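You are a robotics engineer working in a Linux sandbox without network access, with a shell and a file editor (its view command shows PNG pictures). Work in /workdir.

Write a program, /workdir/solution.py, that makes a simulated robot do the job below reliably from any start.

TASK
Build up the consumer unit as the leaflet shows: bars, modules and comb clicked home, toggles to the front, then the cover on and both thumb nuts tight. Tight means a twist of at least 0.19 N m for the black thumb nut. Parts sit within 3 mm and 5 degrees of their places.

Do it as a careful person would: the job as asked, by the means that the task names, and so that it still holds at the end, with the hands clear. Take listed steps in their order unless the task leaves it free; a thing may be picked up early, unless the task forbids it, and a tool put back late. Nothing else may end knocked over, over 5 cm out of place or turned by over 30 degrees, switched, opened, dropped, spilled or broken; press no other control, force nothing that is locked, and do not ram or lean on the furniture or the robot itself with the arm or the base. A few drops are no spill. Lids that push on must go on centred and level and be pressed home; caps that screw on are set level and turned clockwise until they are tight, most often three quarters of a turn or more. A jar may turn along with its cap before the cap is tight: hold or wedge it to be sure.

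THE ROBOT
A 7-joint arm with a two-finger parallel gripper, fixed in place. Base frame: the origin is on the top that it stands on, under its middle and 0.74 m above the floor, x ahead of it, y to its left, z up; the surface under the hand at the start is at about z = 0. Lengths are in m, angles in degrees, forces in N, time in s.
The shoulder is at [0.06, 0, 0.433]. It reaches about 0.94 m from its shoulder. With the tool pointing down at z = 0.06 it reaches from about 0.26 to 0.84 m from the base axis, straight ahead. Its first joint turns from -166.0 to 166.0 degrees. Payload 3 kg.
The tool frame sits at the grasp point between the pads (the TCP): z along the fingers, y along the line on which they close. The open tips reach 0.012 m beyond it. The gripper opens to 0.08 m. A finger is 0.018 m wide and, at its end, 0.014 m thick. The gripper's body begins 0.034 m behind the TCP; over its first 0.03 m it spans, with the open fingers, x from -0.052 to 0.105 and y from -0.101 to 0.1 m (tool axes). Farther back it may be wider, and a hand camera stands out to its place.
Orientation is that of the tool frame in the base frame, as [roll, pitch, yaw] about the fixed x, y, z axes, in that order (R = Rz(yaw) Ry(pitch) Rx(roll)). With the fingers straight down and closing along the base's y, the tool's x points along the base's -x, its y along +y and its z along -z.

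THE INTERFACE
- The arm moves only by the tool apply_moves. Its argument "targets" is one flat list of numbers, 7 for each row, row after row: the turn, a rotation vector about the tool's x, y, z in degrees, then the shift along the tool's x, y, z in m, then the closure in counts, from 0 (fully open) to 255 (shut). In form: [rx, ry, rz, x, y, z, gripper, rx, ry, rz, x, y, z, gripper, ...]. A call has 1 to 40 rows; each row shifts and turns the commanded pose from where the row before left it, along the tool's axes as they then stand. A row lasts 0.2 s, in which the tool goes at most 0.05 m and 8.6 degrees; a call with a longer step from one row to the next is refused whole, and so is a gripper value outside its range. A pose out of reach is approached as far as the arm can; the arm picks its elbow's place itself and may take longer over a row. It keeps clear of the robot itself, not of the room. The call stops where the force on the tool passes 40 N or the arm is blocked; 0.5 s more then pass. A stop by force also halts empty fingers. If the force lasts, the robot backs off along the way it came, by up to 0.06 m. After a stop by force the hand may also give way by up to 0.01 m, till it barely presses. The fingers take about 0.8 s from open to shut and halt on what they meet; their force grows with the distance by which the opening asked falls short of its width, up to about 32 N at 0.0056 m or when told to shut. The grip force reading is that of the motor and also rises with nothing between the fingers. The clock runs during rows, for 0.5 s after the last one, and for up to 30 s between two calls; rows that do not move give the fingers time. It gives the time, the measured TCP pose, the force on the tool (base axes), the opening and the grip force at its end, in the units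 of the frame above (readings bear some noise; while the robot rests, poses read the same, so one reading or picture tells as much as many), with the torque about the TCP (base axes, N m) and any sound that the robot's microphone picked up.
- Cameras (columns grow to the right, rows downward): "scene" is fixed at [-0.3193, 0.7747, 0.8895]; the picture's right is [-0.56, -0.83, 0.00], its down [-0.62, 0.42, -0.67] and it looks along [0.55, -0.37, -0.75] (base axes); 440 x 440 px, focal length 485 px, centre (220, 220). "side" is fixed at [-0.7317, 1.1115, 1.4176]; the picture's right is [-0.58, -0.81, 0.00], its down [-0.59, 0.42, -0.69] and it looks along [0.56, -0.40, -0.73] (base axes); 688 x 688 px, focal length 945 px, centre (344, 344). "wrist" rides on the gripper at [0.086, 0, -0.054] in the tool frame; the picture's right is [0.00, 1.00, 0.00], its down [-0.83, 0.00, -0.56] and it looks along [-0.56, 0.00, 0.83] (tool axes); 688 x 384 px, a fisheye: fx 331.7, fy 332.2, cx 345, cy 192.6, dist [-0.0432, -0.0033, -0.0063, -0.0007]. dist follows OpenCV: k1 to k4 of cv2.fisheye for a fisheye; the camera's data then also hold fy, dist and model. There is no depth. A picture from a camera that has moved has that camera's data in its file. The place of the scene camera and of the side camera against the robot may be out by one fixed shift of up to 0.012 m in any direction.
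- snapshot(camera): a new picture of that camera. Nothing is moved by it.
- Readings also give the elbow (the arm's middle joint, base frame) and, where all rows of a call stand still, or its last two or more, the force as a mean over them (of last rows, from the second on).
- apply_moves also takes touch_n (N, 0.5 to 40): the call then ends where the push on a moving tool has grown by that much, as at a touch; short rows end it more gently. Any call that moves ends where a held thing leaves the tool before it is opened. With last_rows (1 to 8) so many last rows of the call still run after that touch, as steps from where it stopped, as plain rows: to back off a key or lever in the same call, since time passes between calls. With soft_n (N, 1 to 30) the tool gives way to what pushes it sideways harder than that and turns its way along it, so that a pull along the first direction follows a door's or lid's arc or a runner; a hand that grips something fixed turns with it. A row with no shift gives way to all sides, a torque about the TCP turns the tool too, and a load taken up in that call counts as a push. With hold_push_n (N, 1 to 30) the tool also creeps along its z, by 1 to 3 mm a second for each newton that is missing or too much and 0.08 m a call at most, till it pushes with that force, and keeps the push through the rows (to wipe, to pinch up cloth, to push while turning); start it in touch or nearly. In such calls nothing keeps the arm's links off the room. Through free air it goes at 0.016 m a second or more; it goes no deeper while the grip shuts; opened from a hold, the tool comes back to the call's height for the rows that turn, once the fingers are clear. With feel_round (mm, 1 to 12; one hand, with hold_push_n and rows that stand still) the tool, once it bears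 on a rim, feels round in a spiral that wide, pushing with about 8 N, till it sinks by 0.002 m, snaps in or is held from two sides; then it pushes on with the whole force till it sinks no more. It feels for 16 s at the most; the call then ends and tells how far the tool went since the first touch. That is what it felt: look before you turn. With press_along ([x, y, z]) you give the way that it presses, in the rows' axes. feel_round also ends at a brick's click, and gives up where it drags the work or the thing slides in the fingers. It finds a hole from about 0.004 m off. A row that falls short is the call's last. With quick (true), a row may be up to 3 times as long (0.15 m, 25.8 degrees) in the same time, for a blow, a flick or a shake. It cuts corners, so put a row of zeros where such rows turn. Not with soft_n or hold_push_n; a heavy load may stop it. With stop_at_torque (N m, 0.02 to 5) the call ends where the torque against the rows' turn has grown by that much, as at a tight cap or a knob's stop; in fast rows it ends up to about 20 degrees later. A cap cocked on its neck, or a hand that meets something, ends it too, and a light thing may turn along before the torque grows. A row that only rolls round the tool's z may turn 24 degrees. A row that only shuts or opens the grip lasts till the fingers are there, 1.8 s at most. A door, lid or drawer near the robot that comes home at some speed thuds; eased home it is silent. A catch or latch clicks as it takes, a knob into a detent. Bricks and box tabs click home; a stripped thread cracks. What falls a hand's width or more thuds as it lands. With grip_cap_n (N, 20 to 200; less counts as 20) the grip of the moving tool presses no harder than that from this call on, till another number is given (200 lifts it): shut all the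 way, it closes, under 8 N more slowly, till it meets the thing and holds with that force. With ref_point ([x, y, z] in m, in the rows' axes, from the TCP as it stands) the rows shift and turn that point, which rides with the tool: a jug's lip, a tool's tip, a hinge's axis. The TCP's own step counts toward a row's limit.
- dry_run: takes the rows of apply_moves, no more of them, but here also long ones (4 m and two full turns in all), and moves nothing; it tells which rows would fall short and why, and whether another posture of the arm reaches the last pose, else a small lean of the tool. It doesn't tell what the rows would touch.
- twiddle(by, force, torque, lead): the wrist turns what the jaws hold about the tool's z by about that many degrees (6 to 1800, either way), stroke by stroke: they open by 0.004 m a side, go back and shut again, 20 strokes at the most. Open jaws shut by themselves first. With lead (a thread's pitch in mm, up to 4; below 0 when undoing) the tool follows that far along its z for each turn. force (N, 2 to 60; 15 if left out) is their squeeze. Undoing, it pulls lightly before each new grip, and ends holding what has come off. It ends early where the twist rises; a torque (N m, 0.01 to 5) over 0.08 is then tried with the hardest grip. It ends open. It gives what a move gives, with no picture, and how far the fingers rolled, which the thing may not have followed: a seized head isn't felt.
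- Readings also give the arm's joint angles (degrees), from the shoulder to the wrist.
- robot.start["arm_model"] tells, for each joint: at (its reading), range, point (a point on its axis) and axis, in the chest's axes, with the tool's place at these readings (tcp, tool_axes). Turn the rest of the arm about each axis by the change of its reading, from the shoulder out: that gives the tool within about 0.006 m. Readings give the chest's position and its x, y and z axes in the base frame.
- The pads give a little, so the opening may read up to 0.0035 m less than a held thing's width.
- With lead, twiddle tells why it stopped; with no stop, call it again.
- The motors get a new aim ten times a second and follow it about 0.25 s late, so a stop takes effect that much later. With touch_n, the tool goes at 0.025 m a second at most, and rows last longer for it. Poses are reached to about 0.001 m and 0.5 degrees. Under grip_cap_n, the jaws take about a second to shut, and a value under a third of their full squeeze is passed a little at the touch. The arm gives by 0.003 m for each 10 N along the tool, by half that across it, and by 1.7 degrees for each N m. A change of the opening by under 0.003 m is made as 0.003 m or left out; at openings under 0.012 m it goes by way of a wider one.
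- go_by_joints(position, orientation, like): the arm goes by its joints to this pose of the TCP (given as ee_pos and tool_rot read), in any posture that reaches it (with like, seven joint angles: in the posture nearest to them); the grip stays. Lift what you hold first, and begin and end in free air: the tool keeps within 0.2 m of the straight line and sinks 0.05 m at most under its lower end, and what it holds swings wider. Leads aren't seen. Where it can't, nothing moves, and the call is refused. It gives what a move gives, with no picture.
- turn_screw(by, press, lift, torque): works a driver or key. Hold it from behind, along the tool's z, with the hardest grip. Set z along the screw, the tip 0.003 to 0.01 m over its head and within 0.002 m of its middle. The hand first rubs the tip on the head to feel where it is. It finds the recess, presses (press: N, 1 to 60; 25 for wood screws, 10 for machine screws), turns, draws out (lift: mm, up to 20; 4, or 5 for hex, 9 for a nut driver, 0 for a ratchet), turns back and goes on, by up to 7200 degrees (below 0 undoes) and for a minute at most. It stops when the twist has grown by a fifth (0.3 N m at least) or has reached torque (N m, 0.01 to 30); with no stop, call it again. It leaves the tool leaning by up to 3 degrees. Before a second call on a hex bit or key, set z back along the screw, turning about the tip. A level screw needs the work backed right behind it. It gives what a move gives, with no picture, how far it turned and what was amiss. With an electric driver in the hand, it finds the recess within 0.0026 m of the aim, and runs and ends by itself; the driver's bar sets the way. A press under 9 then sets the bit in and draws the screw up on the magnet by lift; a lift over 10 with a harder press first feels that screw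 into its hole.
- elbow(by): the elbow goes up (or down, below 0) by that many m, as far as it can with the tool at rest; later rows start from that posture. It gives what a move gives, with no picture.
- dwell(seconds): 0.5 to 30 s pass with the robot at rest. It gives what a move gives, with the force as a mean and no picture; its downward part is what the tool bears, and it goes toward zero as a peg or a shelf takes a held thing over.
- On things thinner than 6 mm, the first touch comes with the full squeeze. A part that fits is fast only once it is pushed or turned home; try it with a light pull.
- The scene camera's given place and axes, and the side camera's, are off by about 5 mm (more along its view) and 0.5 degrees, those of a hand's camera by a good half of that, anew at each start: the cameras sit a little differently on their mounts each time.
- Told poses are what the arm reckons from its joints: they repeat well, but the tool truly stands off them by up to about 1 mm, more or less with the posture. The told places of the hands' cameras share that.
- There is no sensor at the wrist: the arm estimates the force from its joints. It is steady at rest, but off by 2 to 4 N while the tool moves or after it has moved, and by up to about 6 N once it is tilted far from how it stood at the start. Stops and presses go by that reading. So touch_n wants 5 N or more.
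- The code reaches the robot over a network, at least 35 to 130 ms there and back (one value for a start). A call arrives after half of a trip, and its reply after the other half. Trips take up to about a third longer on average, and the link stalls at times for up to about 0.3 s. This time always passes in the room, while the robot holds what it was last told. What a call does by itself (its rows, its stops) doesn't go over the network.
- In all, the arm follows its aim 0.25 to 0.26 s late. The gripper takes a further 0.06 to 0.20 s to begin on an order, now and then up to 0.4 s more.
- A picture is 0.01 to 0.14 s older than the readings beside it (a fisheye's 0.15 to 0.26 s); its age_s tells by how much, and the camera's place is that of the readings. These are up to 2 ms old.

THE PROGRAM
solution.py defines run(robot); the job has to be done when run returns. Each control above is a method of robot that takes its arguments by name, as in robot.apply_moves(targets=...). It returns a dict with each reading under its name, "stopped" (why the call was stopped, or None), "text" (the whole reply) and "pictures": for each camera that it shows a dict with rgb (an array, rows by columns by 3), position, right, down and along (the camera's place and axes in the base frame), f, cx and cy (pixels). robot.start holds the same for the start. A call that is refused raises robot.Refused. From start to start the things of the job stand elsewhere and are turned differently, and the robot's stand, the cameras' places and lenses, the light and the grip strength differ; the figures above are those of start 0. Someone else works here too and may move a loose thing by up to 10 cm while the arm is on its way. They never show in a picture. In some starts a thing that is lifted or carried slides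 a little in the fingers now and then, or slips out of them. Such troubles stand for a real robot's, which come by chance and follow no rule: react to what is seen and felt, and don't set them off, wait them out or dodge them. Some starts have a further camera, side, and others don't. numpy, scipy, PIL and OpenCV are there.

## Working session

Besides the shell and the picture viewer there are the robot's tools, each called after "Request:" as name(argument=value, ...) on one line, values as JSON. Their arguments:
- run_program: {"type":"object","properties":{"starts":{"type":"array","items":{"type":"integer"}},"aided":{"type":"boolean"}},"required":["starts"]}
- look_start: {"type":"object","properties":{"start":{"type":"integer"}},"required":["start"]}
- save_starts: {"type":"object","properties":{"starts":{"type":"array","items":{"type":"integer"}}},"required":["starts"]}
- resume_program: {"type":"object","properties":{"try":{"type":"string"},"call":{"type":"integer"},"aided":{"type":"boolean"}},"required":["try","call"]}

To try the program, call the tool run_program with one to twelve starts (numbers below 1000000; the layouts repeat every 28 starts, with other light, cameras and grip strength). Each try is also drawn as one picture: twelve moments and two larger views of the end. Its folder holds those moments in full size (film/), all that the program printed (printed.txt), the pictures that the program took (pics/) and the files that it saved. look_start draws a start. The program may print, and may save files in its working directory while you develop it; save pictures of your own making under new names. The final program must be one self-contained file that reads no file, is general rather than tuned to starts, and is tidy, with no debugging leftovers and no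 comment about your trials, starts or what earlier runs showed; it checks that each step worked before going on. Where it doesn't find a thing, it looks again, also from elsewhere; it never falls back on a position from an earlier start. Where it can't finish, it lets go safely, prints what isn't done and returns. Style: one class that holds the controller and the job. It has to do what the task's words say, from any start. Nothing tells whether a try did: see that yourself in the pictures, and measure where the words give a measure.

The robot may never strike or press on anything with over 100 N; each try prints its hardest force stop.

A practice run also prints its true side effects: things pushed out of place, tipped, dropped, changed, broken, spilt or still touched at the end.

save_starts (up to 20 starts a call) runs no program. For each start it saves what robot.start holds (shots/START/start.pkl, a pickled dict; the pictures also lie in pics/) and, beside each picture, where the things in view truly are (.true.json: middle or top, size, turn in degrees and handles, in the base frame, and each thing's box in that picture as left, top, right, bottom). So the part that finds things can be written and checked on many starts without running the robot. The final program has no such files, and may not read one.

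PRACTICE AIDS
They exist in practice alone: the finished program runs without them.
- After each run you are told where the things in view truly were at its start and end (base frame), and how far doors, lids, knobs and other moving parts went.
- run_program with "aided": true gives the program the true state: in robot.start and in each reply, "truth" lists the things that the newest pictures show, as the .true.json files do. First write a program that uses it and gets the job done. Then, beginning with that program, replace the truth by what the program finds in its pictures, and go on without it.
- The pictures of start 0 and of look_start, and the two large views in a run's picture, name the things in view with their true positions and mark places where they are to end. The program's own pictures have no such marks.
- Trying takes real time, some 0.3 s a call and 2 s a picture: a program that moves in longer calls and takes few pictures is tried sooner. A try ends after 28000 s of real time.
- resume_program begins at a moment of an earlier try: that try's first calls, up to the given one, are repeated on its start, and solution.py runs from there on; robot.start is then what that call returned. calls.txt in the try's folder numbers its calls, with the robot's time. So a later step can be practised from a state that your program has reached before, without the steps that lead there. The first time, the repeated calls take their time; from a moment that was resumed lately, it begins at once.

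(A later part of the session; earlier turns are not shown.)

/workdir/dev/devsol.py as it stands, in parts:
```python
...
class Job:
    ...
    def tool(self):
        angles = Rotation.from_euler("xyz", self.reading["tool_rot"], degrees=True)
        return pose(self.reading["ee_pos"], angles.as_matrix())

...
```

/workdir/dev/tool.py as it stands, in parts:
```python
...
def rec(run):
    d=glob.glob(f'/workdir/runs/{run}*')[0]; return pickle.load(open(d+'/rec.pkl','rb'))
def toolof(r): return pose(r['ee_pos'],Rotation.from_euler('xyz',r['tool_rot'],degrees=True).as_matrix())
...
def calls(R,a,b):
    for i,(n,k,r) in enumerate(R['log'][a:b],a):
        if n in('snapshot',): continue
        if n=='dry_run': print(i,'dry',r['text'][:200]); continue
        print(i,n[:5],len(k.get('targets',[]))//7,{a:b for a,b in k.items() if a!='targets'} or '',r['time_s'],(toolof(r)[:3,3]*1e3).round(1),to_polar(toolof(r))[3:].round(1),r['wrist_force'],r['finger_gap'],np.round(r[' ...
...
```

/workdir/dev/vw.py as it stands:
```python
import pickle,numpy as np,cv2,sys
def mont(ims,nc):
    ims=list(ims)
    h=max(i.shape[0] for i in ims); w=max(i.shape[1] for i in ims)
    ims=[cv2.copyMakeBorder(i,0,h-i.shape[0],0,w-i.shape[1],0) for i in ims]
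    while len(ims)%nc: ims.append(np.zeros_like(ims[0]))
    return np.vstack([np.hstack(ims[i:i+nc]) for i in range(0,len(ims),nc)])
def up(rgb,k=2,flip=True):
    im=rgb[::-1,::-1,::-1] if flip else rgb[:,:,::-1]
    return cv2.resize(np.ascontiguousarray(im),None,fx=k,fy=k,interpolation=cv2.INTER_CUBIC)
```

View /workdir/runs/020_start1/film.png

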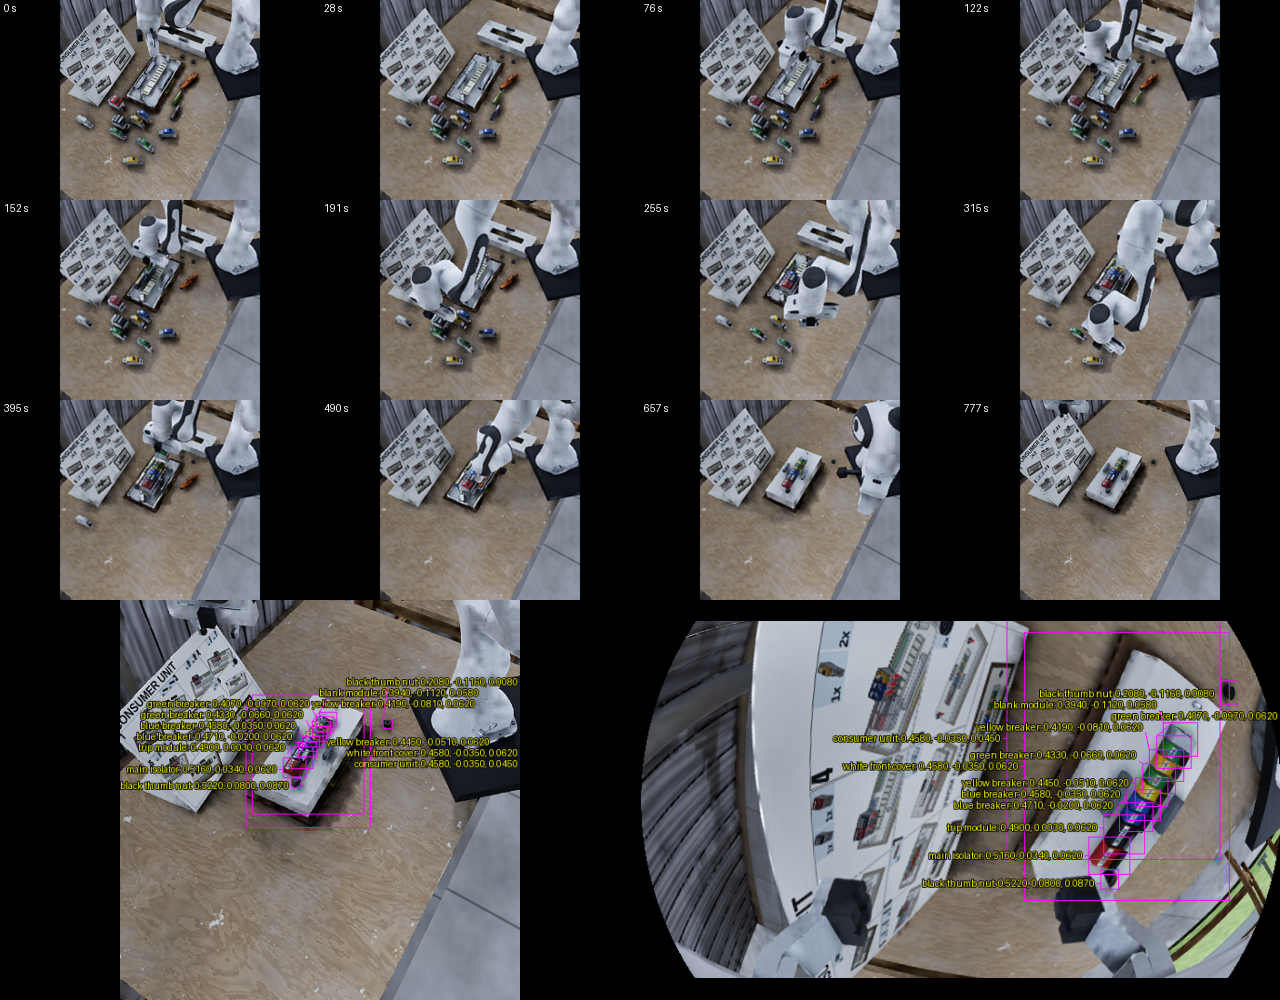

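```bash
cd /workdir; grep -A40 "== thumb" runs/018_start12/notes.txt | cut -c1-250 | grep -v "pic\|in hand" | head -40; cat > /tmp/c.py <<'E'
exec(open('/workdir/dev/tool.py').read())
for run in ('018_start12','020_start1'):
    R=rec(run)
    i=[k for k,(n,_,_) in enumerate(R['log']) if n=='twiddle'][0]
    print(run); calls(R,i-3,i+3)
    print(R['log'][i][2]['text'])
    for k in range(i-3,i+2):
        r=R['log'][k][2]
        if r.get('truth'): print(k,[ (t['centre'],t.get('yaw')) for t in r['truth'] if 'nut' in t['name']])
E
python3 /tmp/c.py | cut -c1-420
```

```text
== thumb nut (-150, 0, 74.8) 0 537.1 [36.5, 30.6, -40.6, 140.2, 52.7, 24.6, -95.5]
   call 322 cpu 85
  plan thumb nut 0.1 [  0.4  -43.72   0.01  81.21  -0.     0.  ] 0.041 seat
  search thumb nut [(0.57, (351, -279, 0, 144))]
  plan thumb nut 0.1 [  0.4  -43.8    0.01  82.8   -0.    -0.  ] 0.041 seat
   unit [ 0.57 -0.4  -0.    0.   -0.   -0.25] 0.8
   error [-0.7   1.48  0.81 -0.06 -0.4  -0.26] 1.51 unit [-0.65 -0.24  0.33  0.26 -0.23 -0.06]
   error [-0.21  0.86  0.13  0.43 -0.64 -0.28] 0.9 unit [-0.51 -0.11  0.31  0.29 -0.22 -0.04]
   error [ 0.05 -0.47 -0.02  0.34  0.11  0.13] 0.48 unit [-0.61 -0.17  0.37  0.27 -0.21 -0.06]
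   stopped: stopped in row 6: the force on the tool changed by as much as was aske [1.5, -2.3, 0.1]
   lowered [-0.07 -0.24 13.67  0.34  0.11  0.13] [1.5, -2.3, 0.1] None
   twiddle  540.0 [   1.83    0.72   -0.43   -0.17    0.94 -179.7 ] 0.0391
SETBACK the hand stopped 1 mm and 151 degrees short
STOPPED the hand stopped 45 mm and 0 degrees short
Traceback (most recent call last):
  File "solution.py", line 1308, in run
    try: Job(p).run()
         ~~~~~~~~~~^^
  File "solution.py", line 1273, in run
    self.follow([shifted(self.tool, UP * max(0, 0.3 - self.tool[2, 3]))])
    ~~~~~~~~~~~^^^^^^^^^^^^^^^^^^^^^^^^^^^^^^^^^^^^^^^^^^^^^^^^^^^^^^^^^^
  File "solution.py", line 807, in follow
    raise RuntimeError(f"the hand stopped {distance * 1000:.0f} mm and {angle:.0f} degrees short")
RuntimeError: the hand stopped 172 mm and 1 degrees short

018_start12
336 apply 3  561.5 [571.7  49.5 107.3] [40.1 -0.4 -1. ] [1.0, -1.7, 1.2] 0.025 [ 46  40 -34 128  53  26 -77]  
338 apply 12 {'touch_n': 6} 563.7 [571.7  49.2 101. ] [40.1 -0.4 -1. ] [1.5, -2.3, 0.1] 0.0248 [ 45  41 -33 128  54  25 -77] stopped in row 6: the force on the tool changed by as much as was asked; the commanded pose now lies on the row's line, as far along as the tool got 
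339 twidd 0 {'by': 540, 'force': 30, 'torque': 0.3, 'lead': 1.0} 594.5 [569.9  48.4 101.4] [219.9  -1.   -1.3] [1.5, -2.1, 0.9] 0.0391 [ 48  42 -36 128  56  26 102]  
340 apply 25  596.0 [571.1  48.9 101.6] [191.7  -0.7  -1.2] [2.5, -2.0, 0.6] 0.0391 [ 76  71 -64 125  88  57 119]  {'out of reach, approached as far as the arm can': 'row 4 (row 4: joint 7 at its end (1 is at the shoulder); short by 0.0 m and 3.0 degrees)'}
341 apply 21  596.8 [570.3  48.9 101.5] [191.6  -0.7  -1.1] [1.8, -2.7, 1.7] 0.0391 [ 76  70 -64 125  88  57 119]  {'out of reach, approached as far as the arm can': 'row 1 (row 1: joint 7 at its end (1 is at the shoulder); short by 0.0 m and 8.0 degrees)'}
time_s: 594.5
ee_pos: [0.5699, 0.0484, 0.1014]
tool_rot: [178.4, -0.4, 45.3]
wrist_force: [1.5, -2.1, 0.9]
mean force: [2.21, -2.06, 0.7]
torque: [-0.01, 0.15, 0.2]
finger_gap: 0.0391
grasp_force: 0.2
joint angles: [48.0, 41.7, -35.5, 127.7, 56.3, 26.1, 101.6]
elbow: [0.2702, 0.161, 0.624]
chest position: [0.0001, 0.0, 0.433]
chest axes: [[1.0, 0.0, 0.0], [0.0, 1.0, 0.0], [0.0, 0.0, 1.0]]
fingers rolled: 540.0
strokes: 4
336 [([0.216, -0.117, 0.008], -125.0), ([0.572, 0.049, 0.102], -126.0)]
337 [([0.216, -0.117, 0.008], -125.0), ([0.572, 0.049, 0.102], -126.0)]
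338 [([0.216, -0.117, 0.008], -125.0), ([0.572, 0.049, 0.096], -126.0)]
339 [([0.216, -0.117, 0.008], -125.0), ([0.571, 0.048, 0.088], 46.0)]
340 [([0.216, -0.117, 0.008], -125.0), ([0.571, 0.048, 0.088], 46.0)]Traceback (most recent call last):
  File "/tmp/c.py", line 4, in <module>
    i=[k for k,(n,_,_) in enumerate(R['log']) if n=='twiddle'][0]
      ~~~~~~~~~~~~~~~~~~~~~~~~~~~~~~~~~~~~~~~~~~~~~~~~~~~~~~~~^^^
IndexError: list index out of range
```

```bash
cd /workdir; cat > /tmp/c.py <<'E'
exec(open('/workdir/dev/tool.py').read())
R=rec('020_start1/')
i=[k for k,(n,_,_) in enumerate(R['log']) if n=='twiddle'][0]
calls(R,i-3,i+3)
print(R['log'][i][2]['text'])
for k in range(i-3,i+2):
    r=R['log'][k][2]
    if r.get('truth'): print(k,[ (t['centre'],t.get('yaw')) for t in r['truth'] if 'nut' in t['name']])
print([t for t in R['log'][i][2]['truth'] if 'nut' in t['name'] or 'unit' in t['name'] or 'cover' in t['name']])
E
sed -i "s|glob.glob(f'/workdir/runs/{run}\*')\[0\]|f'/workdir/runs/{run}'|" dev/tool.py; python3 /tmp/c.py | cut -c1-1420; tail -5 runs/020_start1/calls.txt; ls runs/020_start1
```

```text
334 apply 3  567.5 [556.3  80.8 108. ] [40.7 -0.  -0.6] [3.5, -0.1, -1.5] 0.0244 [ 59  44 -43 129  63  32 -83]  
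336 apply 12 {'touch_n': 6} 569.6 [556.1  80.9 101.3] [40.6 -0.  -0.6] [3.4, 0.5, 1.6] 0.0244 [ 58  44 -42 128  64  31 -84] stopped in row 6: the force on the tool changed by as much as was asked; the commanded pose now lies on the row's line, as far along as the tool got 
337 twidd 0 {'by': 720, 'force': 30, 'torque': 0.3, 'lead': 1.0} 591.0 [557.3  81.6  98.9] [40.4 -0.1 -0.3] [1.6, 1.4, -0.7] 0.0052 [ 42  37 -26 130  46  22 -73] the grip shut on nothing 
338 apply 1  592.0 [557.4  81.6  98.8] [40.4 -0.1 -0.3] [2.1, 0.7, -0.6] 0.0171 [ 42  37 -26 130  46  22 -73]  
339 apply 6  593.7 [557.5  81.2 160. ] [40.4 -0.1 -0.3] [3.1, -0.3, -1.2] 0.0171 [ 48  28 -34 134  36  26 -66]  
time_s: 591.0
ee_pos: [0.5573, 0.0816, 0.0989]
tool_rot: [-179.7, 0.2, -130.3]
wrist_force: [1.6, 1.4, -0.7]
mean force: [1.65, 1.32, -0.66]
torque: [0.21, 0.3, 0.28]
finger_gap: 0.0052
grasp_force: 32.1
joint angles: [41.7, 37.1, -26.1, 130.0, 45.7, 21.5, -72.9]
elbow: [0.2709, 0.139, 0.6401]
chest position: [-0.0001, 0.0, 0.433]
chest axes: [[1.0, 0.0, 0.0], [0.0, 1.0, 0.0], [0.0, 0.0, 1.0]]
fingers rolled: 180.0
strokes: 2
stopped: the grip shut on nothing
334 [([0.208, -0.116, 0.008], -150.0), ([0.555, 0.08, 0.103], -95.0)]
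335 [([0.208, -0.116, 0.008], -150.0), ([0.555, 0.08, 0.103], -95.0)]
336 [([0.208, -0.116, 0.008], -150.0), ([0.555, 0.08, 0.096], -95.0)]
337 [([0.208, -0.116, 0.008], -150.0), ([0.522, 0.08, 0.087], 35.0)]
338 [([0.208, -0.116, 0.008], -150.0), ([0.522, 0.08, 0.087], 35.0)]
[{'name': 'consumer unit', 'centre': [0.458, -0.035, 0.045], 'size': [0.37, 0.2, 0.089], 'yaw': -130.0, 'tilt': 0, 'foot_top_z': [0.0, 0.089]}, {'name': 'white front cover', 'centre': [0.458, -0.035, 0.062], 'size': [0.34, 0.16, 0.062], 'yaw': 50.0, 'tilt': 0, 'foot_top_z': [0.031, 0.093], 'handles': [[0.5, -0.071, 0.085], [0.416, 0.0, 0.085]]}, {'name': 'black thumb nut', 'centre': [0.208, -0.116, 0.008], 'size': [0.026, 0.025, 0.016], 'yaw': -150.0, 'tilt': 0, 'foot_top_z': [0.0, 0.016]}, {'name': 'black thumb nut', 'centre': [0.522, 0.08, 0.087], 'size': [0.026, 0.025, 0.016], 'yaw': 35.0, 'tilt': 90, 'foot_top_z': [0.07, 0.105]}]
433 773.0 s apply_moves
434 773.1 s snapshot
435 774.7 s apply_moves
436 775.9 s apply_moves
437 776.6 s apply_moves
calls.txt
film
film.png
notes.txt
pics
printed.txt
rec.pkl
solution.py
```

```bash
cd /workdir; cat > solution.py <<'E'
import numpy as np
def run(robot):
    def show(tag,r):
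        n=[(t['centre'],t['yaw'],t['tilt']) for t in r.get('truth',[]) if 'nut' in t['name'] and t['centre'][2]>.05]
        print(tag,r['time_s'],r['ee_pos'],r['tool_rot'],r['wrist_force'],r['torque'],r['finger_gap'],r['joint angles'][6],(r['stopped'] or '')[:80],r.get('heard'),n)
    show('start',robot.start)
    go=lambda rows,**k: robot.apply_moves(targets=np.ravel(rows).tolist(),**k)
    show('push',go([[0]*6+[255]]*6,hold_push_n=6))
    for i in range(4):
        show('back',go([[0,0,-10,0,0,0,255]]*3,hold_push_n=6))
    for i in range(6):
        show('roll',go([[0,0,10,0,0,0,255]]*5,hold_push_n=6))
    show('pull',go([[0,0,0,0,0,-.001,255]]*8,touch_n=8))
    r=robot.snapshot(camera='wrist'); show('x',{**robot.dwell(seconds=.5),'truth':r.get('truth',[])})
E
```

```text
(no output)
```

Request:
resume_program(try="020_start1", call=337, aided=true)

```text
start 1: the program ran to its end; ended at 588 s after 14 calls; force stops 0; side effects: cu nut1 is still touched; picture: runs/021_start1/film.png
truly, at the start (base frame, m): consumer unit middle [0.458, -0.035, 0.045], turned -130.0 degrees; white front cover middle [0.198, -0.304, 0.031], turned -42.0 degrees; main isolator middle [0.687, 0.079, 0.037], turned -134.0 degrees; trip module middle [0.682, 0.192, 0.037], turned -131.0 degrees; blue breaker middle [0.563, 0.186, 0.037], turned -137.0 degrees; blue breaker middle [0.471, 0.299, 0.037], turned -102.0 degrees; yellow breaker middle [0.598, 0.208, 0.037], turned -136.0 degrees; green breaker middle [0.586, 0.329, 0.037], turned -139.0 degrees; yellow breaker middle [0.652, 0.389, 0.037], turned -102.0 degrees; green breaker middle [0.701, 0.247, 0.037], turned -131.0 degrees; blank module middle [0.852, 0.148, 0.033], turned -130.0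 degrees; blue neutral bar middle [0.405, 0.191, 0.013], turned -131.0 degrees; green earth bar middle [0.372, 0.108, 0.013], turned -135.0 degrees; orange busbar comb middle [0.28, 0.012, 0.02], turned -149.0 degrees; black thumb nut middle [0.208, -0.116, 0.008], turned -150.0 degrees; black thumb nut middle [0.261, -0.173, 0.008], turned -135.0 degrees
truly, at the end (base frame, m): consumer unit middle [0.458, -0.035, 0.045], turned -130.0 degrees; white front cover middle [0.459, -0.035, 0.062], turned 50.0 degrees; main isolator middle [0.517, 0.034, 0.062], turned -130.0 degrees; trip module middle [0.491, 0.004, 0.062], turned -130.0 degrees; blue breaker middle [0.472, -0.02, 0.062], turned -130.0 degrees; blue breaker middle [0.459, -0.035, 0.062], turned -130.0 degrees; yellow breaker middle [0.446, -0.05, 0.062], turned -130.0 degrees; green breaker middle [0.433, -0.065, 0.062], turned -130.0 degrees; yellow breaker middle [0.42, -0.081, 0.062], turned -130.0 degrees; green breaker middle [0.407, -0.096, 0.062], turned -130.0 degrees; blank module middle [0.394, -0.111, 0.058], turned -130.0 degrees; blue neutral bar middle [0.543, -0.028, 0.043], turned -130.0 degrees; green earth bar middle [0.465, -0.119, 0.043], turned -130.0 degrees; orange busbar comb middle [0.41, -0.02, 0.05], turned -130.0 degrees; black thumb nut middle [0.208, -0.116, 0.008], turned -150.0 degrees; black thumb nut middle [0.555, 0.08, 0.088], turned 49.0 degrees
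start 569.6 [0.5561, 0.081, 0.1014] [-179.6, 0.4, -130.1] [3.4, 0.5, 1.6] [0.07, 0.53, 0.1] 0.0244 -83.8 stopped in row 6: the force on the tool changed by as much as was asked; the com None [([0.555, 0.08, 0.096], -95.0, 0)]
push 571.4 [0.5562, 0.0805, 0.1009] [-179.6, 0.3, -130.2] [2.6, -0.5, 5.4] [0.05, 0.54, 0.11] 0.0244 -83.8  None [([0.555, 0.08, 0.096], -95.0, 0)]
back 572.6 [0.5556, 0.0803, 0.0985] [-179.7, -0.1, -100.1] [-0.1, -1.5, 0.7] [-0.01, 0.45, 0.15] 0.0244 -111.0  None [([0.555, 0.079, 0.093], -64.0, 0)]
back 573.7 [0.5549, 0.0804, 0.0967] [-179.8, -0.6, -70.1] [-2.9, -1.3, 4.7] [-0.2, 0.42, 0.11] 0.0244 -137.1  None [([0.555, 0.08, 0.091], -34.0, 1)]
back 574.9 [0.5545, 0.0801, 0.094] [-179.9, -0.4, -40.9] [-3.3, -0.5, 3.0] [0.02, 0.35, -0.21] 0.0249 -162.2  None [([0.555, 0.08, 0.089], -14.0, 0)]
back 576.1 [0.556, 0.0792, 0.0933] [-180.0, -0.6, -11.1] [-0.4, -4.2, 3.6] [0.22, 0.22, -0.37] 0.0244 -186.1  None [([0.555, 0.08, 0.089], -14.0, 0)]
roll 577.6 [0.5557, 0.0783, 0.0931] [-179.9, -0.5, -60.1] [-3.8, -5.8, 6.7] [-0.12, 0.26, 0.27] 0.0244 -143.2  None [([0.555, 0.08, 0.089], -62.0, 0)]
roll 579.2 [0.5548, 0.0784, 0.0931] [-179.7, -0.2, -109.9] [-3.7, -5.0, 4.4] [0.03, 0.41, 0.11] 0.0244 -98.5  None [([0.555, 0.08, 0.089], -111.0, 0)]
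roll 580.8 [0.5539, 0.079, 0.0927] [-179.7, 0.2, -160.0] [-6.0, -2.7, 5.5] [0.1, 0.6, 0.04] 0.0244 -52.3  None [([0.555, 0.08, 0.089], -161.0, 0)]
roll 582.4 [0.5541, 0.0799, 0.0923] [179.9, 0.4, 150.0] [-5.7, -1.1, 5.9] [-0.14, 0.55, 0.1] 0.0244 -4.9  None [([0.555, 0.08, 0.088], 149.0, 0)]
roll 584.0 [0.555, 0.0804, 0.092] [179.8, 0.4, 100.0] [0.5, -1.8, 5.5] [0.21, 0.64, 0.18] 0.0244 43.8  None [([0.555, 0.08, 0.088], 99.0, 0)]
roll 585.6 [0.5559, 0.0802, 0.092] [179.7, 0.1, 50.0] [-0.8, -1.2, 2.7] [0.01, 0.26, 0.13] 0.0244 92.5  None [([0.555, 0.08, 0.088], 50.0, 0)]
pull 587.2 [0.5559, 0.0802, 0.0921] [179.7, 0.1, 49.9] [1.7, 0.8, -0.8] [-0.06, 0.21, 0.16] 0.0244 92.6 stopped in row 6: the force on the tool changed by as much as was asked; the com None [([0.555, 0.08, 0.088], 50.0, 0)]
x 588.4 [0.5559, 0.0802, 0.092] [179.7, 0.1, 49.8] [0.9, -1.2, -0.2] [-0.05, 0.22, 0.16] 0.0244 92.7  None [([0.555, 0.08, 0.088], 49.0, 0)]
```

```bash
cd /workdir; tail -3 runs/021_start1/calls.txt; cat > solution.py <<'E'
import numpy as np
def run(robot):
    def show(tag,r):
        n=[(t['centre'],t['yaw'],t['tilt']) for t in r.get('truth',[]) if 'nut' in t['name'] and t['centre'][2]>.05]
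        print(tag,r['time_s'],r['ee_pos'],r['tool_rot'],r['wrist_force'],r['torque'],r['finger_gap'],r['joint angles'][6],(r['stopped'] or '')[:80],r.get('heard'),n,r.get('fingers rolled'),r.get('strokes'))
        return r
    show('start',robot.start)
    go=lambda rows,**k: robot.apply_moves(targets=np.ravel(rows).tolist(),**k)
    go([[0]*6+[130]]); show('back',go([[0,0,-20,0,0,0,130]]*11))
    for i in range(6):
        r=show('tw',robot.twiddle(by=720,force=30,torque=.3,lead=1.0))
        if r['stopped']: print(r['text'])
        if "joints allow a turn about the tool's z of" in r: print(r["joints allow a turn about the tool's z of"])
        if r['joint angles'][6]>0: go([[0,0,-20,0,0,0,130]]*9)
E
```

```text
349 587.2 s apply_moves
350 587.3 s snapshot
351 588.4 s dwell
```

Request:
resume_program(try="021_start1", call=351, aided=true)

```text
start 1: the program ran to its end; ended at 828 s after 13 calls; force stops 0; side effects: none; picture: runs/022_start1/film.png
truly, at the start (base frame, m): consumer unit middle [0.458, -0.035, 0.045], turned -130.0 degrees; white front cover middle [0.198, -0.304, 0.031], turned -42.0 degrees; main isolator middle [0.687, 0.079, 0.037], turned -134.0 degrees; trip module middle [0.682, 0.192, 0.037], turned -131.0 degrees; blue breaker middle [0.563, 0.186, 0.037], turned -137.0 degrees; blue breaker middle [0.471, 0.299, 0.037], turned -102.0 degrees; yellow breaker middle [0.598, 0.208, 0.037], turned -136.0 degrees; green breaker middle [0.586, 0.329, 0.037], turned -139.0 degrees; yellow breaker middle [0.652, 0.389, 0.037], turned -102.0 degrees; green breaker middle [0.701, 0.247, 0.037], turned -131.0 degrees; blank module middle [0.852, 0.148, 0.033], turned -130.0 degrees; blue neutral bar middle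 [0.405, 0.191, 0.013], turned -131.0 degrees; green earth bar middle [0.372, 0.108, 0.013], turned -135.0 degrees; orange busbar comb middle [0.28, 0.012, 0.02], turned -149.0 degrees; black thumb nut middle [0.208, -0.116, 0.008], turned -150.0 degrees; black thumb nut middle [0.261, -0.173, 0.008], turned -135.0 degrees
truly, at the end (base frame, m): consumer unit middle [0.458, -0.035, 0.045], turned -130.0 degrees; white front cover middle [0.457, -0.035, 0.062], turned 50.0 degrees; main isolator middle [0.516, 0.034, 0.062], turned -130.0 degrees; trip module middle [0.491, 0.004, 0.062], turned -130.0 degrees; blue breaker middle [0.471, -0.02, 0.062], turned -130.0 degrees; blue breaker middle [0.458, -0.035, 0.062], turned -130.0 degrees; yellow breaker middle [0.445, -0.051, 0.062], turned -130.0 degrees; green breaker middle [0.433, -0.066, 0.062], turned -130.0 degrees; yellow breaker middle [0.42, -0.081, 0.062], turned -130.0 degrees; green breaker middle [0.407, -0.096, 0.062], turned -130.0 degrees; blank module middle [0.394, -0.112, 0.058], turned -130.0 degrees; black thumb nut middle [0.208, -0.116, 0.008], turned -150.0 degrees; black thumb nut middle [0.555, 0.08, 0.083], turned -47.0 degrees; consumer unit leaflet middle [0.736, -0.162, 0.133], turned -127.0 degrees
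ot: [-179.7, -0.7, -148.9]
wrist_force: [4.1, 1.0, 1.3]
mean force: [4.25, 0.96, 1.39]
torque: [0.07, 0.54, 0.27]
finger_gap: 0.0383
grasp_force: 0.1
joint angles: [6.6, 33.9, 1.7, 132.4, -6.2, 14.3, -17.0]
elbow: [0.3029, 0.031, 0.6489]
chest position: [-0.0001, 0.0, 0.433]
chest axes: [[1.0, 0.0, 0.0], [0.0, 1.0, 0.0], [0.0, 0.0, 1.0]]
fingers rolled: 457.0
strokes: 5
stopped: the twist at the wrist rose to the torque asked for
tw 739.1 [0.5551, 0.0797, 0.0878] [180.0, 0.7, 96.6] [2.9, 2.2, -0.8] [-0.05, 0.23, 0.01] 0.0386 69.5 the twist at the wrist rose to the torque asked for None [([0.555, 0.08, 0.083], -43.0, 0)] 92.0 3
time_s: 739.1
ee_pos: [0.5551, 0.0797, 0.0878]
tool_rot: [180.0, 0.7, 96.6]
wrist_force: [2.9, 2.2, -0.8]
mean force: [2.97, 2.1, -0.75]
torque: [-0.05, 0.23, 0.01]
finger_gap: 0.0386
grasp_force: 0.0
joint angles: [30.6, 36.0, -16.3, 131.1, 32.3, 16.7, 69.5]
elbow: [0.2869, 0.107, 0.642]
chest position: [-0.0001, 0.0, 0.433]
chest axes: [[1.0, 0.0, 0.0], [0.0, 1.0, 0.0], [0.0, 0.0, 1.0]]
fingers rolled: 92.0
strokes: 3
stopped: the twist at the wrist rose to the torque asked for
tw 769.6 [0.5552, 0.0797, 0.0878] [179.9, 0.5, 95.0] [3.1, -0.2, -0.9] [0.17, 0.31, 0.17] 0.0386 71.1 the twist at the wrist rose to the torque asked for None [([0.555, 0.08, 0.083], -44.0, 0)] 144.0 5
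time_s: 769.6
ee_pos: [0.5552, 0.0797, 0.0878]
tool_rot: [179.9, 0.5, 95.0]
wrist_force: [3.1, -0.2, -0.9]
mean force: [3.12, -0.06, -0.95]
torque: [0.17, 0.31, 0.17]
finger_gap: 0.0386
grasp_force: 0.1
joint angles: [30.0, 35.8, -15.8, 131.2, 32.1, 16.5, 71.1]
elbow: [0.2871, 0.1051, 0.6431]
chest position: [-0.0001, 0.0, 0.433]
chest axes: [[1.0, 0.0, 0.0], [0.0, 1.0, 0.0], [0.0, 0.0, 1.0]]
fingers rolled: 144.0
strokes: 5
stopped: the twist at the wrist rose to the torque asked for
tw 825.5 [0.5553, 0.0801, 0.0883] [-180.0, 0.7, 59.9] [2.6, -0.3, 0.4] [0.09, 0.23, 0.1] 0.0383 83.0 the twist at the wrist rose to the torque asked for None [([0.555, 0.08, 0.083], -47.0, 0)] 276.0 9
time_s: 825.5
ee_pos: [0.5553, 0.0801, 0.0883]
tool_rot: [-180.0, 0.7, 59.9]
wrist_force: [2.6, -0.3, 0.4]
mean force: [2.51, -0.38, 0.4]
torque: [0.09, 0.23, 0.1]
finger_gap: 0.0383
grasp_force: 0.0
joint angles: [65.0, 52.5, -48.3, 126.1, 71.9, 38.1, 83.0]
elbow: [0.2359, 0.2321, 0.5818]
chest position: [-0.0001, 0.0, 0.433]
chest axes: [[1.0, 0.0, 0.0], [0.0, 1.0, 0.0], [0.0, 0.0, 1.0]]
fingers rolled: 276.0
strokes: 9
stopped: the twist at the wrist rose to the torque asked for
```

```bash
cd /workdir; grep -E "^(tw|start|back|\[)" runs/022_start1/printed.txt | cut -c1-300; cat runs/022_start1/calls.txt | tail -14
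```

```text
start 588.4 [0.5558, 0.0801, 0.092] [179.7, 0.1, 49.8] [0.9, -1.2, -0.2] [-0.05, 0.22, 0.16] 0.0244 92.7  None [([0.555, 0.08, 0.088], 49.0, 0)] None None
back 592.1 [0.5569, 0.0811, 0.0923] [-179.5, -0.3, -89.9] [3.1, 2.5, -1.9] [-0.24, 0.23, -0.09] 0.0394 -107.8  None [([0.555, 0.08, 0.088], 49.0, 0)] None None
tw 634.4 [0.5553, 0.0791, 0.0901] [179.9, 0.9, 88.9] [2.0, 0.4, 1.1] [0.0, 0.22, 0.06] 0.0383 68.5  None [([0.555, 0.08, 0.086], 53.0, 0)] 720.0 5
tw 679.3 [0.5554, 0.0791, 0.089] [-179.3, 1.2, 88.5] [3.7, 2.0, 0.1] [-0.18, 0.32, -0.04] 0.0383 74.5  None [([0.555, 0.08, 0.084], 52.0, 0)] 720.0 5
tw 721.1 [0.5551, 0.0794, 0.0877] [-179.7, -0.7, -148.9] [4.1, 1.0, 1.3] [0.07, 0.54, 0.27] 0.0383 -17.0 the twist at the wrist rose to the torque asked for None [([0.555, 0.08, 0.083], -40.0, 0)] 457.0 5
tw 739.1 [0.5551, 0.0797, 0.0878] [180.0, 0.7, 96.6] [2.9, 2.2, -0.8] [-0.05, 0.23, 0.01] 0.0386 69.5 the twist at the wrist rose to the torque asked for None [([0.555, 0.08, 0.083], -43.0, 0)] 92.0 3
tw 769.6 [0.5552, 0.0797, 0.0878] [179.9, 0.5, 95.0] [3.1, -0.2, -0.9] [0.17, 0.31, 0.17] 0.0386 71.1 the twist at the wrist rose to the torque asked for None [([0.555, 0.08, 0.083], -44.0, 0)] 144.0 5
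tw 825.5 [0.5553, 0.0801, 0.0883] [-180.0, 0.7, 59.9] [2.6, -0.3, 0.4] [0.09, 0.23, 0.1] 0.0383 83.0 the twist at the wrist rose to the torque asked for None [([0.555, 0.08, 0.083], -47.0, 0)] 276.0 9
351 588.4 s dwell
352 589.4 s apply_moves
353 592.1 s apply_moves
354 634.4 s twiddle
355 636.8 s apply_moves
356 679.3 s twiddle
357 681.7 s apply_moves
358 721.1 s twiddle
359 739.1 s twiddle
360 741.6 s apply_moves
361 769.6 s twiddle
362 772.0 s apply_moves
363 825.5 s twiddle
364 827.8 s apply_moves
```

```bash
cd /workdir; cat dev/kin.py | head -40; cat > /tmp/c.py <<'E'
exec(open('/workdir/dev/tool.py').read())
R=rec('020_start12/')
print(R['start']['arm_model'])
calls(R,262,296)
E
python3 /tmp/c.py | cut -c1-1300 | cut -c1-1300; grep "^==" runs/020_start12/notes.txt | cut -c1-120
```

```text
import numpy as np,pickle
from scipy.spatial.transform import Rotation as Rot
class Arm:
    def __init__(s,start):
        m=start['arm_model']; s.at=np.array(m['at']); s.rng=np.array(m['range']); c=np.array(start['chest position'])
        s.pt=np.array(m['point'])+c; s.ax=np.array(m['axis']); s.ax/=np.linalg.norm(s.ax,axis=1)[:,None]
        s.tcp=np.array(m['tcp'])+c; s.T=np.array(m['tool_axes']).T
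    def fk(s,q):
        R=np.eye(3); t=np.zeros(3); P=[];A=[]
        Qs=Rot.from_rotvec(s.ax*np.radians(q-s.at)[:,None]).as_matrix()
        for i in range(7):
            P.append(R@s.pt[i]+t); A.append(R@s.ax[i]); Q=Qs[i]
            t=t+R@(s.pt[i]-Q@s.pt[i]); R=R@Q
        return R@s.tcp+t,R@s.T,np.array(P),np.array(A)
    def ik(s,p,R,q0,it=100):
        q=np.array(q0,float)
        for _ in range(it):
            x,Q,P,A=s.fk(q); e=np.r_[p-x,0.3*Rot.from_matrix(R@Q.T).as_rotvec()]
            if np.linalg.norm(e)<1e-4: break
            J=np.vstack([np.cross(A,x-P).T,0.3*A.T]); w=np.ones(7)
            for k in range(3):
                Jw=J*w; dq=w*(Jw.T@np.linalg.solve(Jw@Jw.T+1e-4*np.eye(6),e))
                hit=((q<=s.rng[:,0])&(dq<0))|((q>=s.rng[:,1])&(dq>0))
                if not hit.any(): break
                w[hit]=0
            dq=np.degrees(dq); dq*=min(1,10/np.abs(dq).max()); q=np.clip(q+dq,s.rng[:,0],s.rng[:,1])
        return q,np.linalg.norm(e)
{'at': [38.78, -2.62, 1.78, 146.16, 0.15, 36.48, 40.44], 'range': [[-164.0, 164.0], [-99.0, 99.0], [-164.0, 164.0], [6.0, 174.0], [-164.0, 164.0], [-33.0, 179.0], [-209.0, 119.0]], 'point': [[0.06, 0.0, 0.0], [0.06, 0.0, 0.0], [0.0487, -0.009, 0.3157], [0.1114, 0.0446, 0.3195], [0.3354, 0.2358, 0.0597], [0.3354, 0.2358, 0.0597], [0.4023, 0.2929, -0.0474]], 'axis': [[0.0, 0.0, 1.0], [-0.6263, 0.7796, 0.0], [-0.0356, -0.0286, 0.999], [-0.6502, 0.7597, -0.0014], [0.4522, 0.3855, -0.8043], [-0.6486, 0.7611, 0.0002], [-0.0003, -0.0001, -1.0]], 'slides': [False, False, False, False, False, False, False], 'tcp': [0.4023, 0.2929, -0.1474], 'tool_axes': [[-1.0, 0.0001, 0.0003], [0.0001, 1.0, -0.0001], [-0.0003, -0.0001, -1.0]]}
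262 apply 5  470.0 [ 397.6 -130.2  132.8] [66.7 -0.  -0.3] [-0.5, -0.9, -0.2] 0.0563 [-19  15  -1 161   4   4 -69]  
263 apply 3  471.2 [ 397.2 -131.3  135.8] [66.9 -0.  -0.3] [1.5, -0.3, 1.8] 0.0563 [-19  14  -1 161   4   4 -70]  
265 dry every row is in reach
266 apply 23  479.2 [294.8  78.8 109.8] [-62.6   0.   -0. ] [3.0, -0.8, 0.3] 0.0463 [ 72  22 -29 163 105  11 -18]  
268 dry every row is in reach
269 apply 1  480.7 [294.8  78.8 109.9] [-62.5   0.   -0. ] [2.9, -0.7, 0.4] 0.0463 [ 72  22 -29 163 105  11 -18]  
270 apply 11 {'touch_n': 12} 486.0 [237.   80.7  40.4] [-68.4   0.   -0. ] [2.0, -1.3, 0.1] 0.0463 [ 79  41 -25 159 136  23 -35]  
271 apply 1  487.7 [237.   80.6  40.5] [-68.5  -0.    0. ] [1.2, -0.7, -0.7] 0.0292 [ 79  41 -25 159 136  23 -35]  
272 apply 10  490.9 [311.6 106.2 169.7] [-66.9  -0.1  -0. ] [0.7, 0.1, 0.7] 0.0292 [-17  20  52 152 134 -22 -59]  
273 apply 12  493.9 [414.5 -35.8 141.8] [-39.    0.1  -0.2] [0.4, -1.8, -1.1] 0.0292 [-40  34  45 136 125 -29 -85]  
275 apply 5  497.1 [414.5 -36.3  81.6] [-39.    0.8   1.2] [1.0, -1.1, 2.1] 0.0292 [-31  42  35 134 117 -24 -77]  
277 apply 3  499.1 [414.9 -36.7  82.6] [-38.9   0.7   0.7] [1.4, -0.1, 1.9] 0.0292 [-31  41  35 134 116 -24 -76]  
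279 apply 8 {'touch_n': 8} 502.2 [415.3 -36.7  71.7] [-38.5   0.6   0.4] [-0.6, -0.6, -0.5] 0.0292 [-28  42  32 134 114 -22 -73] stopped in row 8: the force on the tool changed by as much as was asked; the commanded pose now lies on the row's line, as far along as the tool got 
280 apply 8 {'hold_push_n': 24} 504.4 [414.8 -36.4  70.5] [-38.6   0.5   0.5] [-0.9, 1.0, 23.8] 0.0292 [-27  42  32 134 113 -22 -73]  {'heard': 'snap'}
281 apply 1  505.1 [414.8 -36.4  70.5] [-38.6   0.6   0.6] [0.7, -0.1, 6.6] 0.0292 [-28  42  32 134 113 -22 -73]  
282 apply 1  506.5 [414.8 -36.4  70.4] [-38.6   0.6   0.6] [1.8, -1.6, -0.6] 0.0412 [-28  42  32 134 113 -22 -73]  
283 apply 4  507.8 [414.7 -36.7 118.8] [-38.6   0.7   0.5] [2.1, -0.6, 0.3] 0.0412 [-38  38  43 135 121 -28 -82]  
285 dry every row is in reach
286 apply 23  514.3 [ 199.3 -398.9  119. ] [35.5  0.   0. ] [1.0, -1.4, -0.6] 0.0262 [ -85   40   20  116  153  -29 -190]  
288 dry every row is in reach
289 apply 1  516.0 [ 199.3 -398.9  119. ] [35.5  0.   0. ] [0.8, -1.5, -0.8] 0.0262 [ -85   40   20  116  153  -29 -190]  
290 apply 8 {'touch_n': 12} 519.5 [ 200.5 -399.3   57.9] [35.3  0.1 -0.1] [3.3, -1.4, 0.5] 0.0262 [ -84   48   21  114  141  -25 -178]  
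291 apply 1  520.5 [ 200.5 -399.2   57.9] [35.3  0.1 -0.1] [3.5, -1.3, 1.2] 0.0118 [ -84   48   21  114  141  -25 -178]  
292 apply 8  522.8 [ 200.6 -398.2  176.5] [35.1 -0.1 -0.7] [1.1, -1.1, -4.1] 0.0118 [ -84   31   17  118  163  -33 -199]  
293 apply 22  523.6 [ 200.6 -398.2  176.4] [35.1 -0.1 -0.7] [1.2, -0.8, -4.3] 0.0118 [ -84   31   17  118  163  -33 -199]  {'out of reach, approached as far as the arm can': 'row 1 (row 1: joint 5, 6 at its end (1 is at the shoulder); short by 0.023 m and 1.0 degrees)'}
294 apply 2  524.3 [ 199.6 -397.   181.5] [35.1 -0.1 -0.7] [1.9, -0.6, -3.3] 0.0118 [ -84   31   18  118  163  -33 -199]  {'out of reach, approached as far as the arm can': 'row 1 (row 1: joint 5, 6 at its end (1 is at the shoulder); short by 0.032 m and 0.0 degrees)'}
== neutral bar (-60, 60, 30.5) 0 70.7 [16.0, 14.6, -19.9, 152.6, 21.0, 14.2, -149.3]
== earth bar (60, 60, 30.5) 0 127.9 [23.1, 36.0, -23.6, 131.5, 44.8, 20.3, -84.7]
== earth bar (60, 60, 30.5) 1 139.8 [55.1, 10.1, -34.3, 163.1, 35.6, 10.2, -47.2]
== main isolator (-90, 0, 25) 0 189.8 [96.9, -48.4, -129.3, 137.9, -80.4, 36.0, -11.3]
== trip module (-50, 0, 25) 0 223.6 [-7.5, 24.0, 6.4, 140.8, -11.4, 16.0, -36.3]
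== blue breaker (-20, 0, 25) 0 254.3 [-12.7, 21.3, 7.4, 146.5, -10.5, 12.2, -41.6]
== blue breaker (0, 0, 25) 0 285.6 [-13.1, 19.7, 5.1, 150.0, -7.7, 10.1, -46.3]
== yellow breaker (20, 0, 25) 0 313.2 [-12.9, 18.9, 3.2, 151.6, -6.8, 10.0, -48.4]
== green breaker (40, 0, 25) 0 342.9 [-15.0, 18.0, 3.1, 154.1, -5.3, 7.8, -52.2]
== yellow breaker (60, 0, 25) 0 373.7 [-13.6, 17.1, -0.1, 155.9, -4.1, 6.8, -55.3]
== green breaker (80, 0, 25) 0 405.5 [-16.6, 16.3, 0.8, 157.7, -0.2, 6.0, -61.4]
== blank module (100, 0, 25) 0 436.7 [-18.0, 15.6, -0.3, 159.4, 0.6, 4.7, -64.4]
== comb (20, -54, 30.5) 0 471.2 [-19.2, 14.5, -1.2, 160.8, 3.6, 4.3, -69.5]
== cover (0, 0, 30.5) 0 507.8 [-38.3, 38.0, 42.6, 135.4, 120.6, -28.2, -81.6]
```

```bash
cd /workdir; grep -h "dry:" runs/018_start*/notes.txt runs/020_start*/notes.txt | cut -c1-330 | awk 'NR%4==1' | head -14; head -50 runs/019_start0/printed.txt | cut -c1-220; sed -n 1,60p runs/019_start0/solution.py | tail -5; grep -A12 "== earth" runs/020_start12/notes.txt | cut -c1-250 | head -30
```

```text
   dry: would fall short: row 8, 9, 10, 11 (row 8: the arm would meet the robot's body; short by 0.051 m and 0.0 degrees; another posture of the arm reaches the last pose)
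   dry: would fall short: row 8, 9, 10, 11 (row 8: the arm would meet the robot's body; short by 0.047 m and 0.0 degrees; another posture of the arm reaches the last pose)
   dry: would fall short: row 13, 14, 15, 16 (row 13: the arm would meet the robot's body; short by 0.049 m and 0.0 degrees; another posture of the arm reaches the last pose)
   dry: would fall short: row 13, 14, 15, 16 (row 13: the arm would meet the robot's body; short by 0.05 m and 0.0 degrees; another posture of the arm reaches the last pose)
   dry: would fall short: row 13, 14, 15, 16 (row 13: the arm would meet the robot's body; short by 0.051 m and 0.0 degrees; another posture of the arm reaches the last pose)
   dry: would fall short: row 13, 14, 15, 16 (row 13: the arm would meet the robot's body; short by 0.051 m and 0.0 degrees; another posture of the arm reaches the last pose)
   dry: would fall short: row 13, 14, 15, 16 (row 13: the arm would meet the robot's body; short by 0.047 m and 0.0 degrees; another posture of the arm reaches the last pose)
                x=(.31-(k-n-1)*.01+float(m[3]))
                out.append(f"{why}:{x*1000:.0f}" if k>n else f"{why}:early{n-k}")
                if k>n: out[-1]+=f"({room(job.load(.04),pose([x,y,z],Rr),job.bodies(),.1,False)*1000:.0f})"
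            print(y,z,heading,out,file=f)
    f.close()
== earth bar (60, 60, 30.5) 0 127.9 [23.1, 36.0, -23.6, 131.5, 44.8, 20.3, -84.7]
   call 53 cpu 37
  plan earth bar 0.07 [ 0.34 11.69  0.02 21.61  0.    0.  ] 0.03 seat [ 0.  0. 20.] [ 0.  0. 20.]
   [pic 21 ]
  search earth bar [(0.44, (396, 69, 0, -147)), (0.19, (348, 38, 0, 33))]
  plan earth bar 0.06 [ 0.34 11.68  0.02 21.41  0.    0.  ] 0.03 seat [ 0.  0. 20.] [ 0.  0. 20.]
SETBACK the hand stopped 22 mm and 0 degrees short
== earth bar (60, 60, 30.5) 1 139.8 [55.1, 10.1, -34.3, 163.1, 35.6, 10.2, -47.2]
   call 61 cpu 38
   [pic 22 ]
   [pic 23 ]
   [pic 24 ]
  search earth bar [(0.33, (421, 114, 0, 33)), (0.23, (405, 104, 0, 34)), (0.14, (431, 97, 7, -147))]
  plan earth bar 0.22 [ 0.38 17.58  0.02 15.81 -0.   -0.  ] 0.03 seat [ 0.  0. 20.] [ 0.  0. 20.]
   [pic 25 ]
  search earth bar [(0.42, (421, 114, 0, 33)), (0.39, (421, 114, 0, -147)), (0.19, (373, 83, 0, 33))]
  plan earth bar 0.07 [ 0.38 17.49  0.02 15.57  0.    0.  ] 0.03 seat [ 0.  0. 20.] [ 0.  0. 20.]
   [pic 26 ]
   in hand [-0.21 -0.09  0.87 -0.5  -0.04  0.04] 0.59
   unit [ 0.24  0.12  0.   -0.    0.    0.09] 0.66
```

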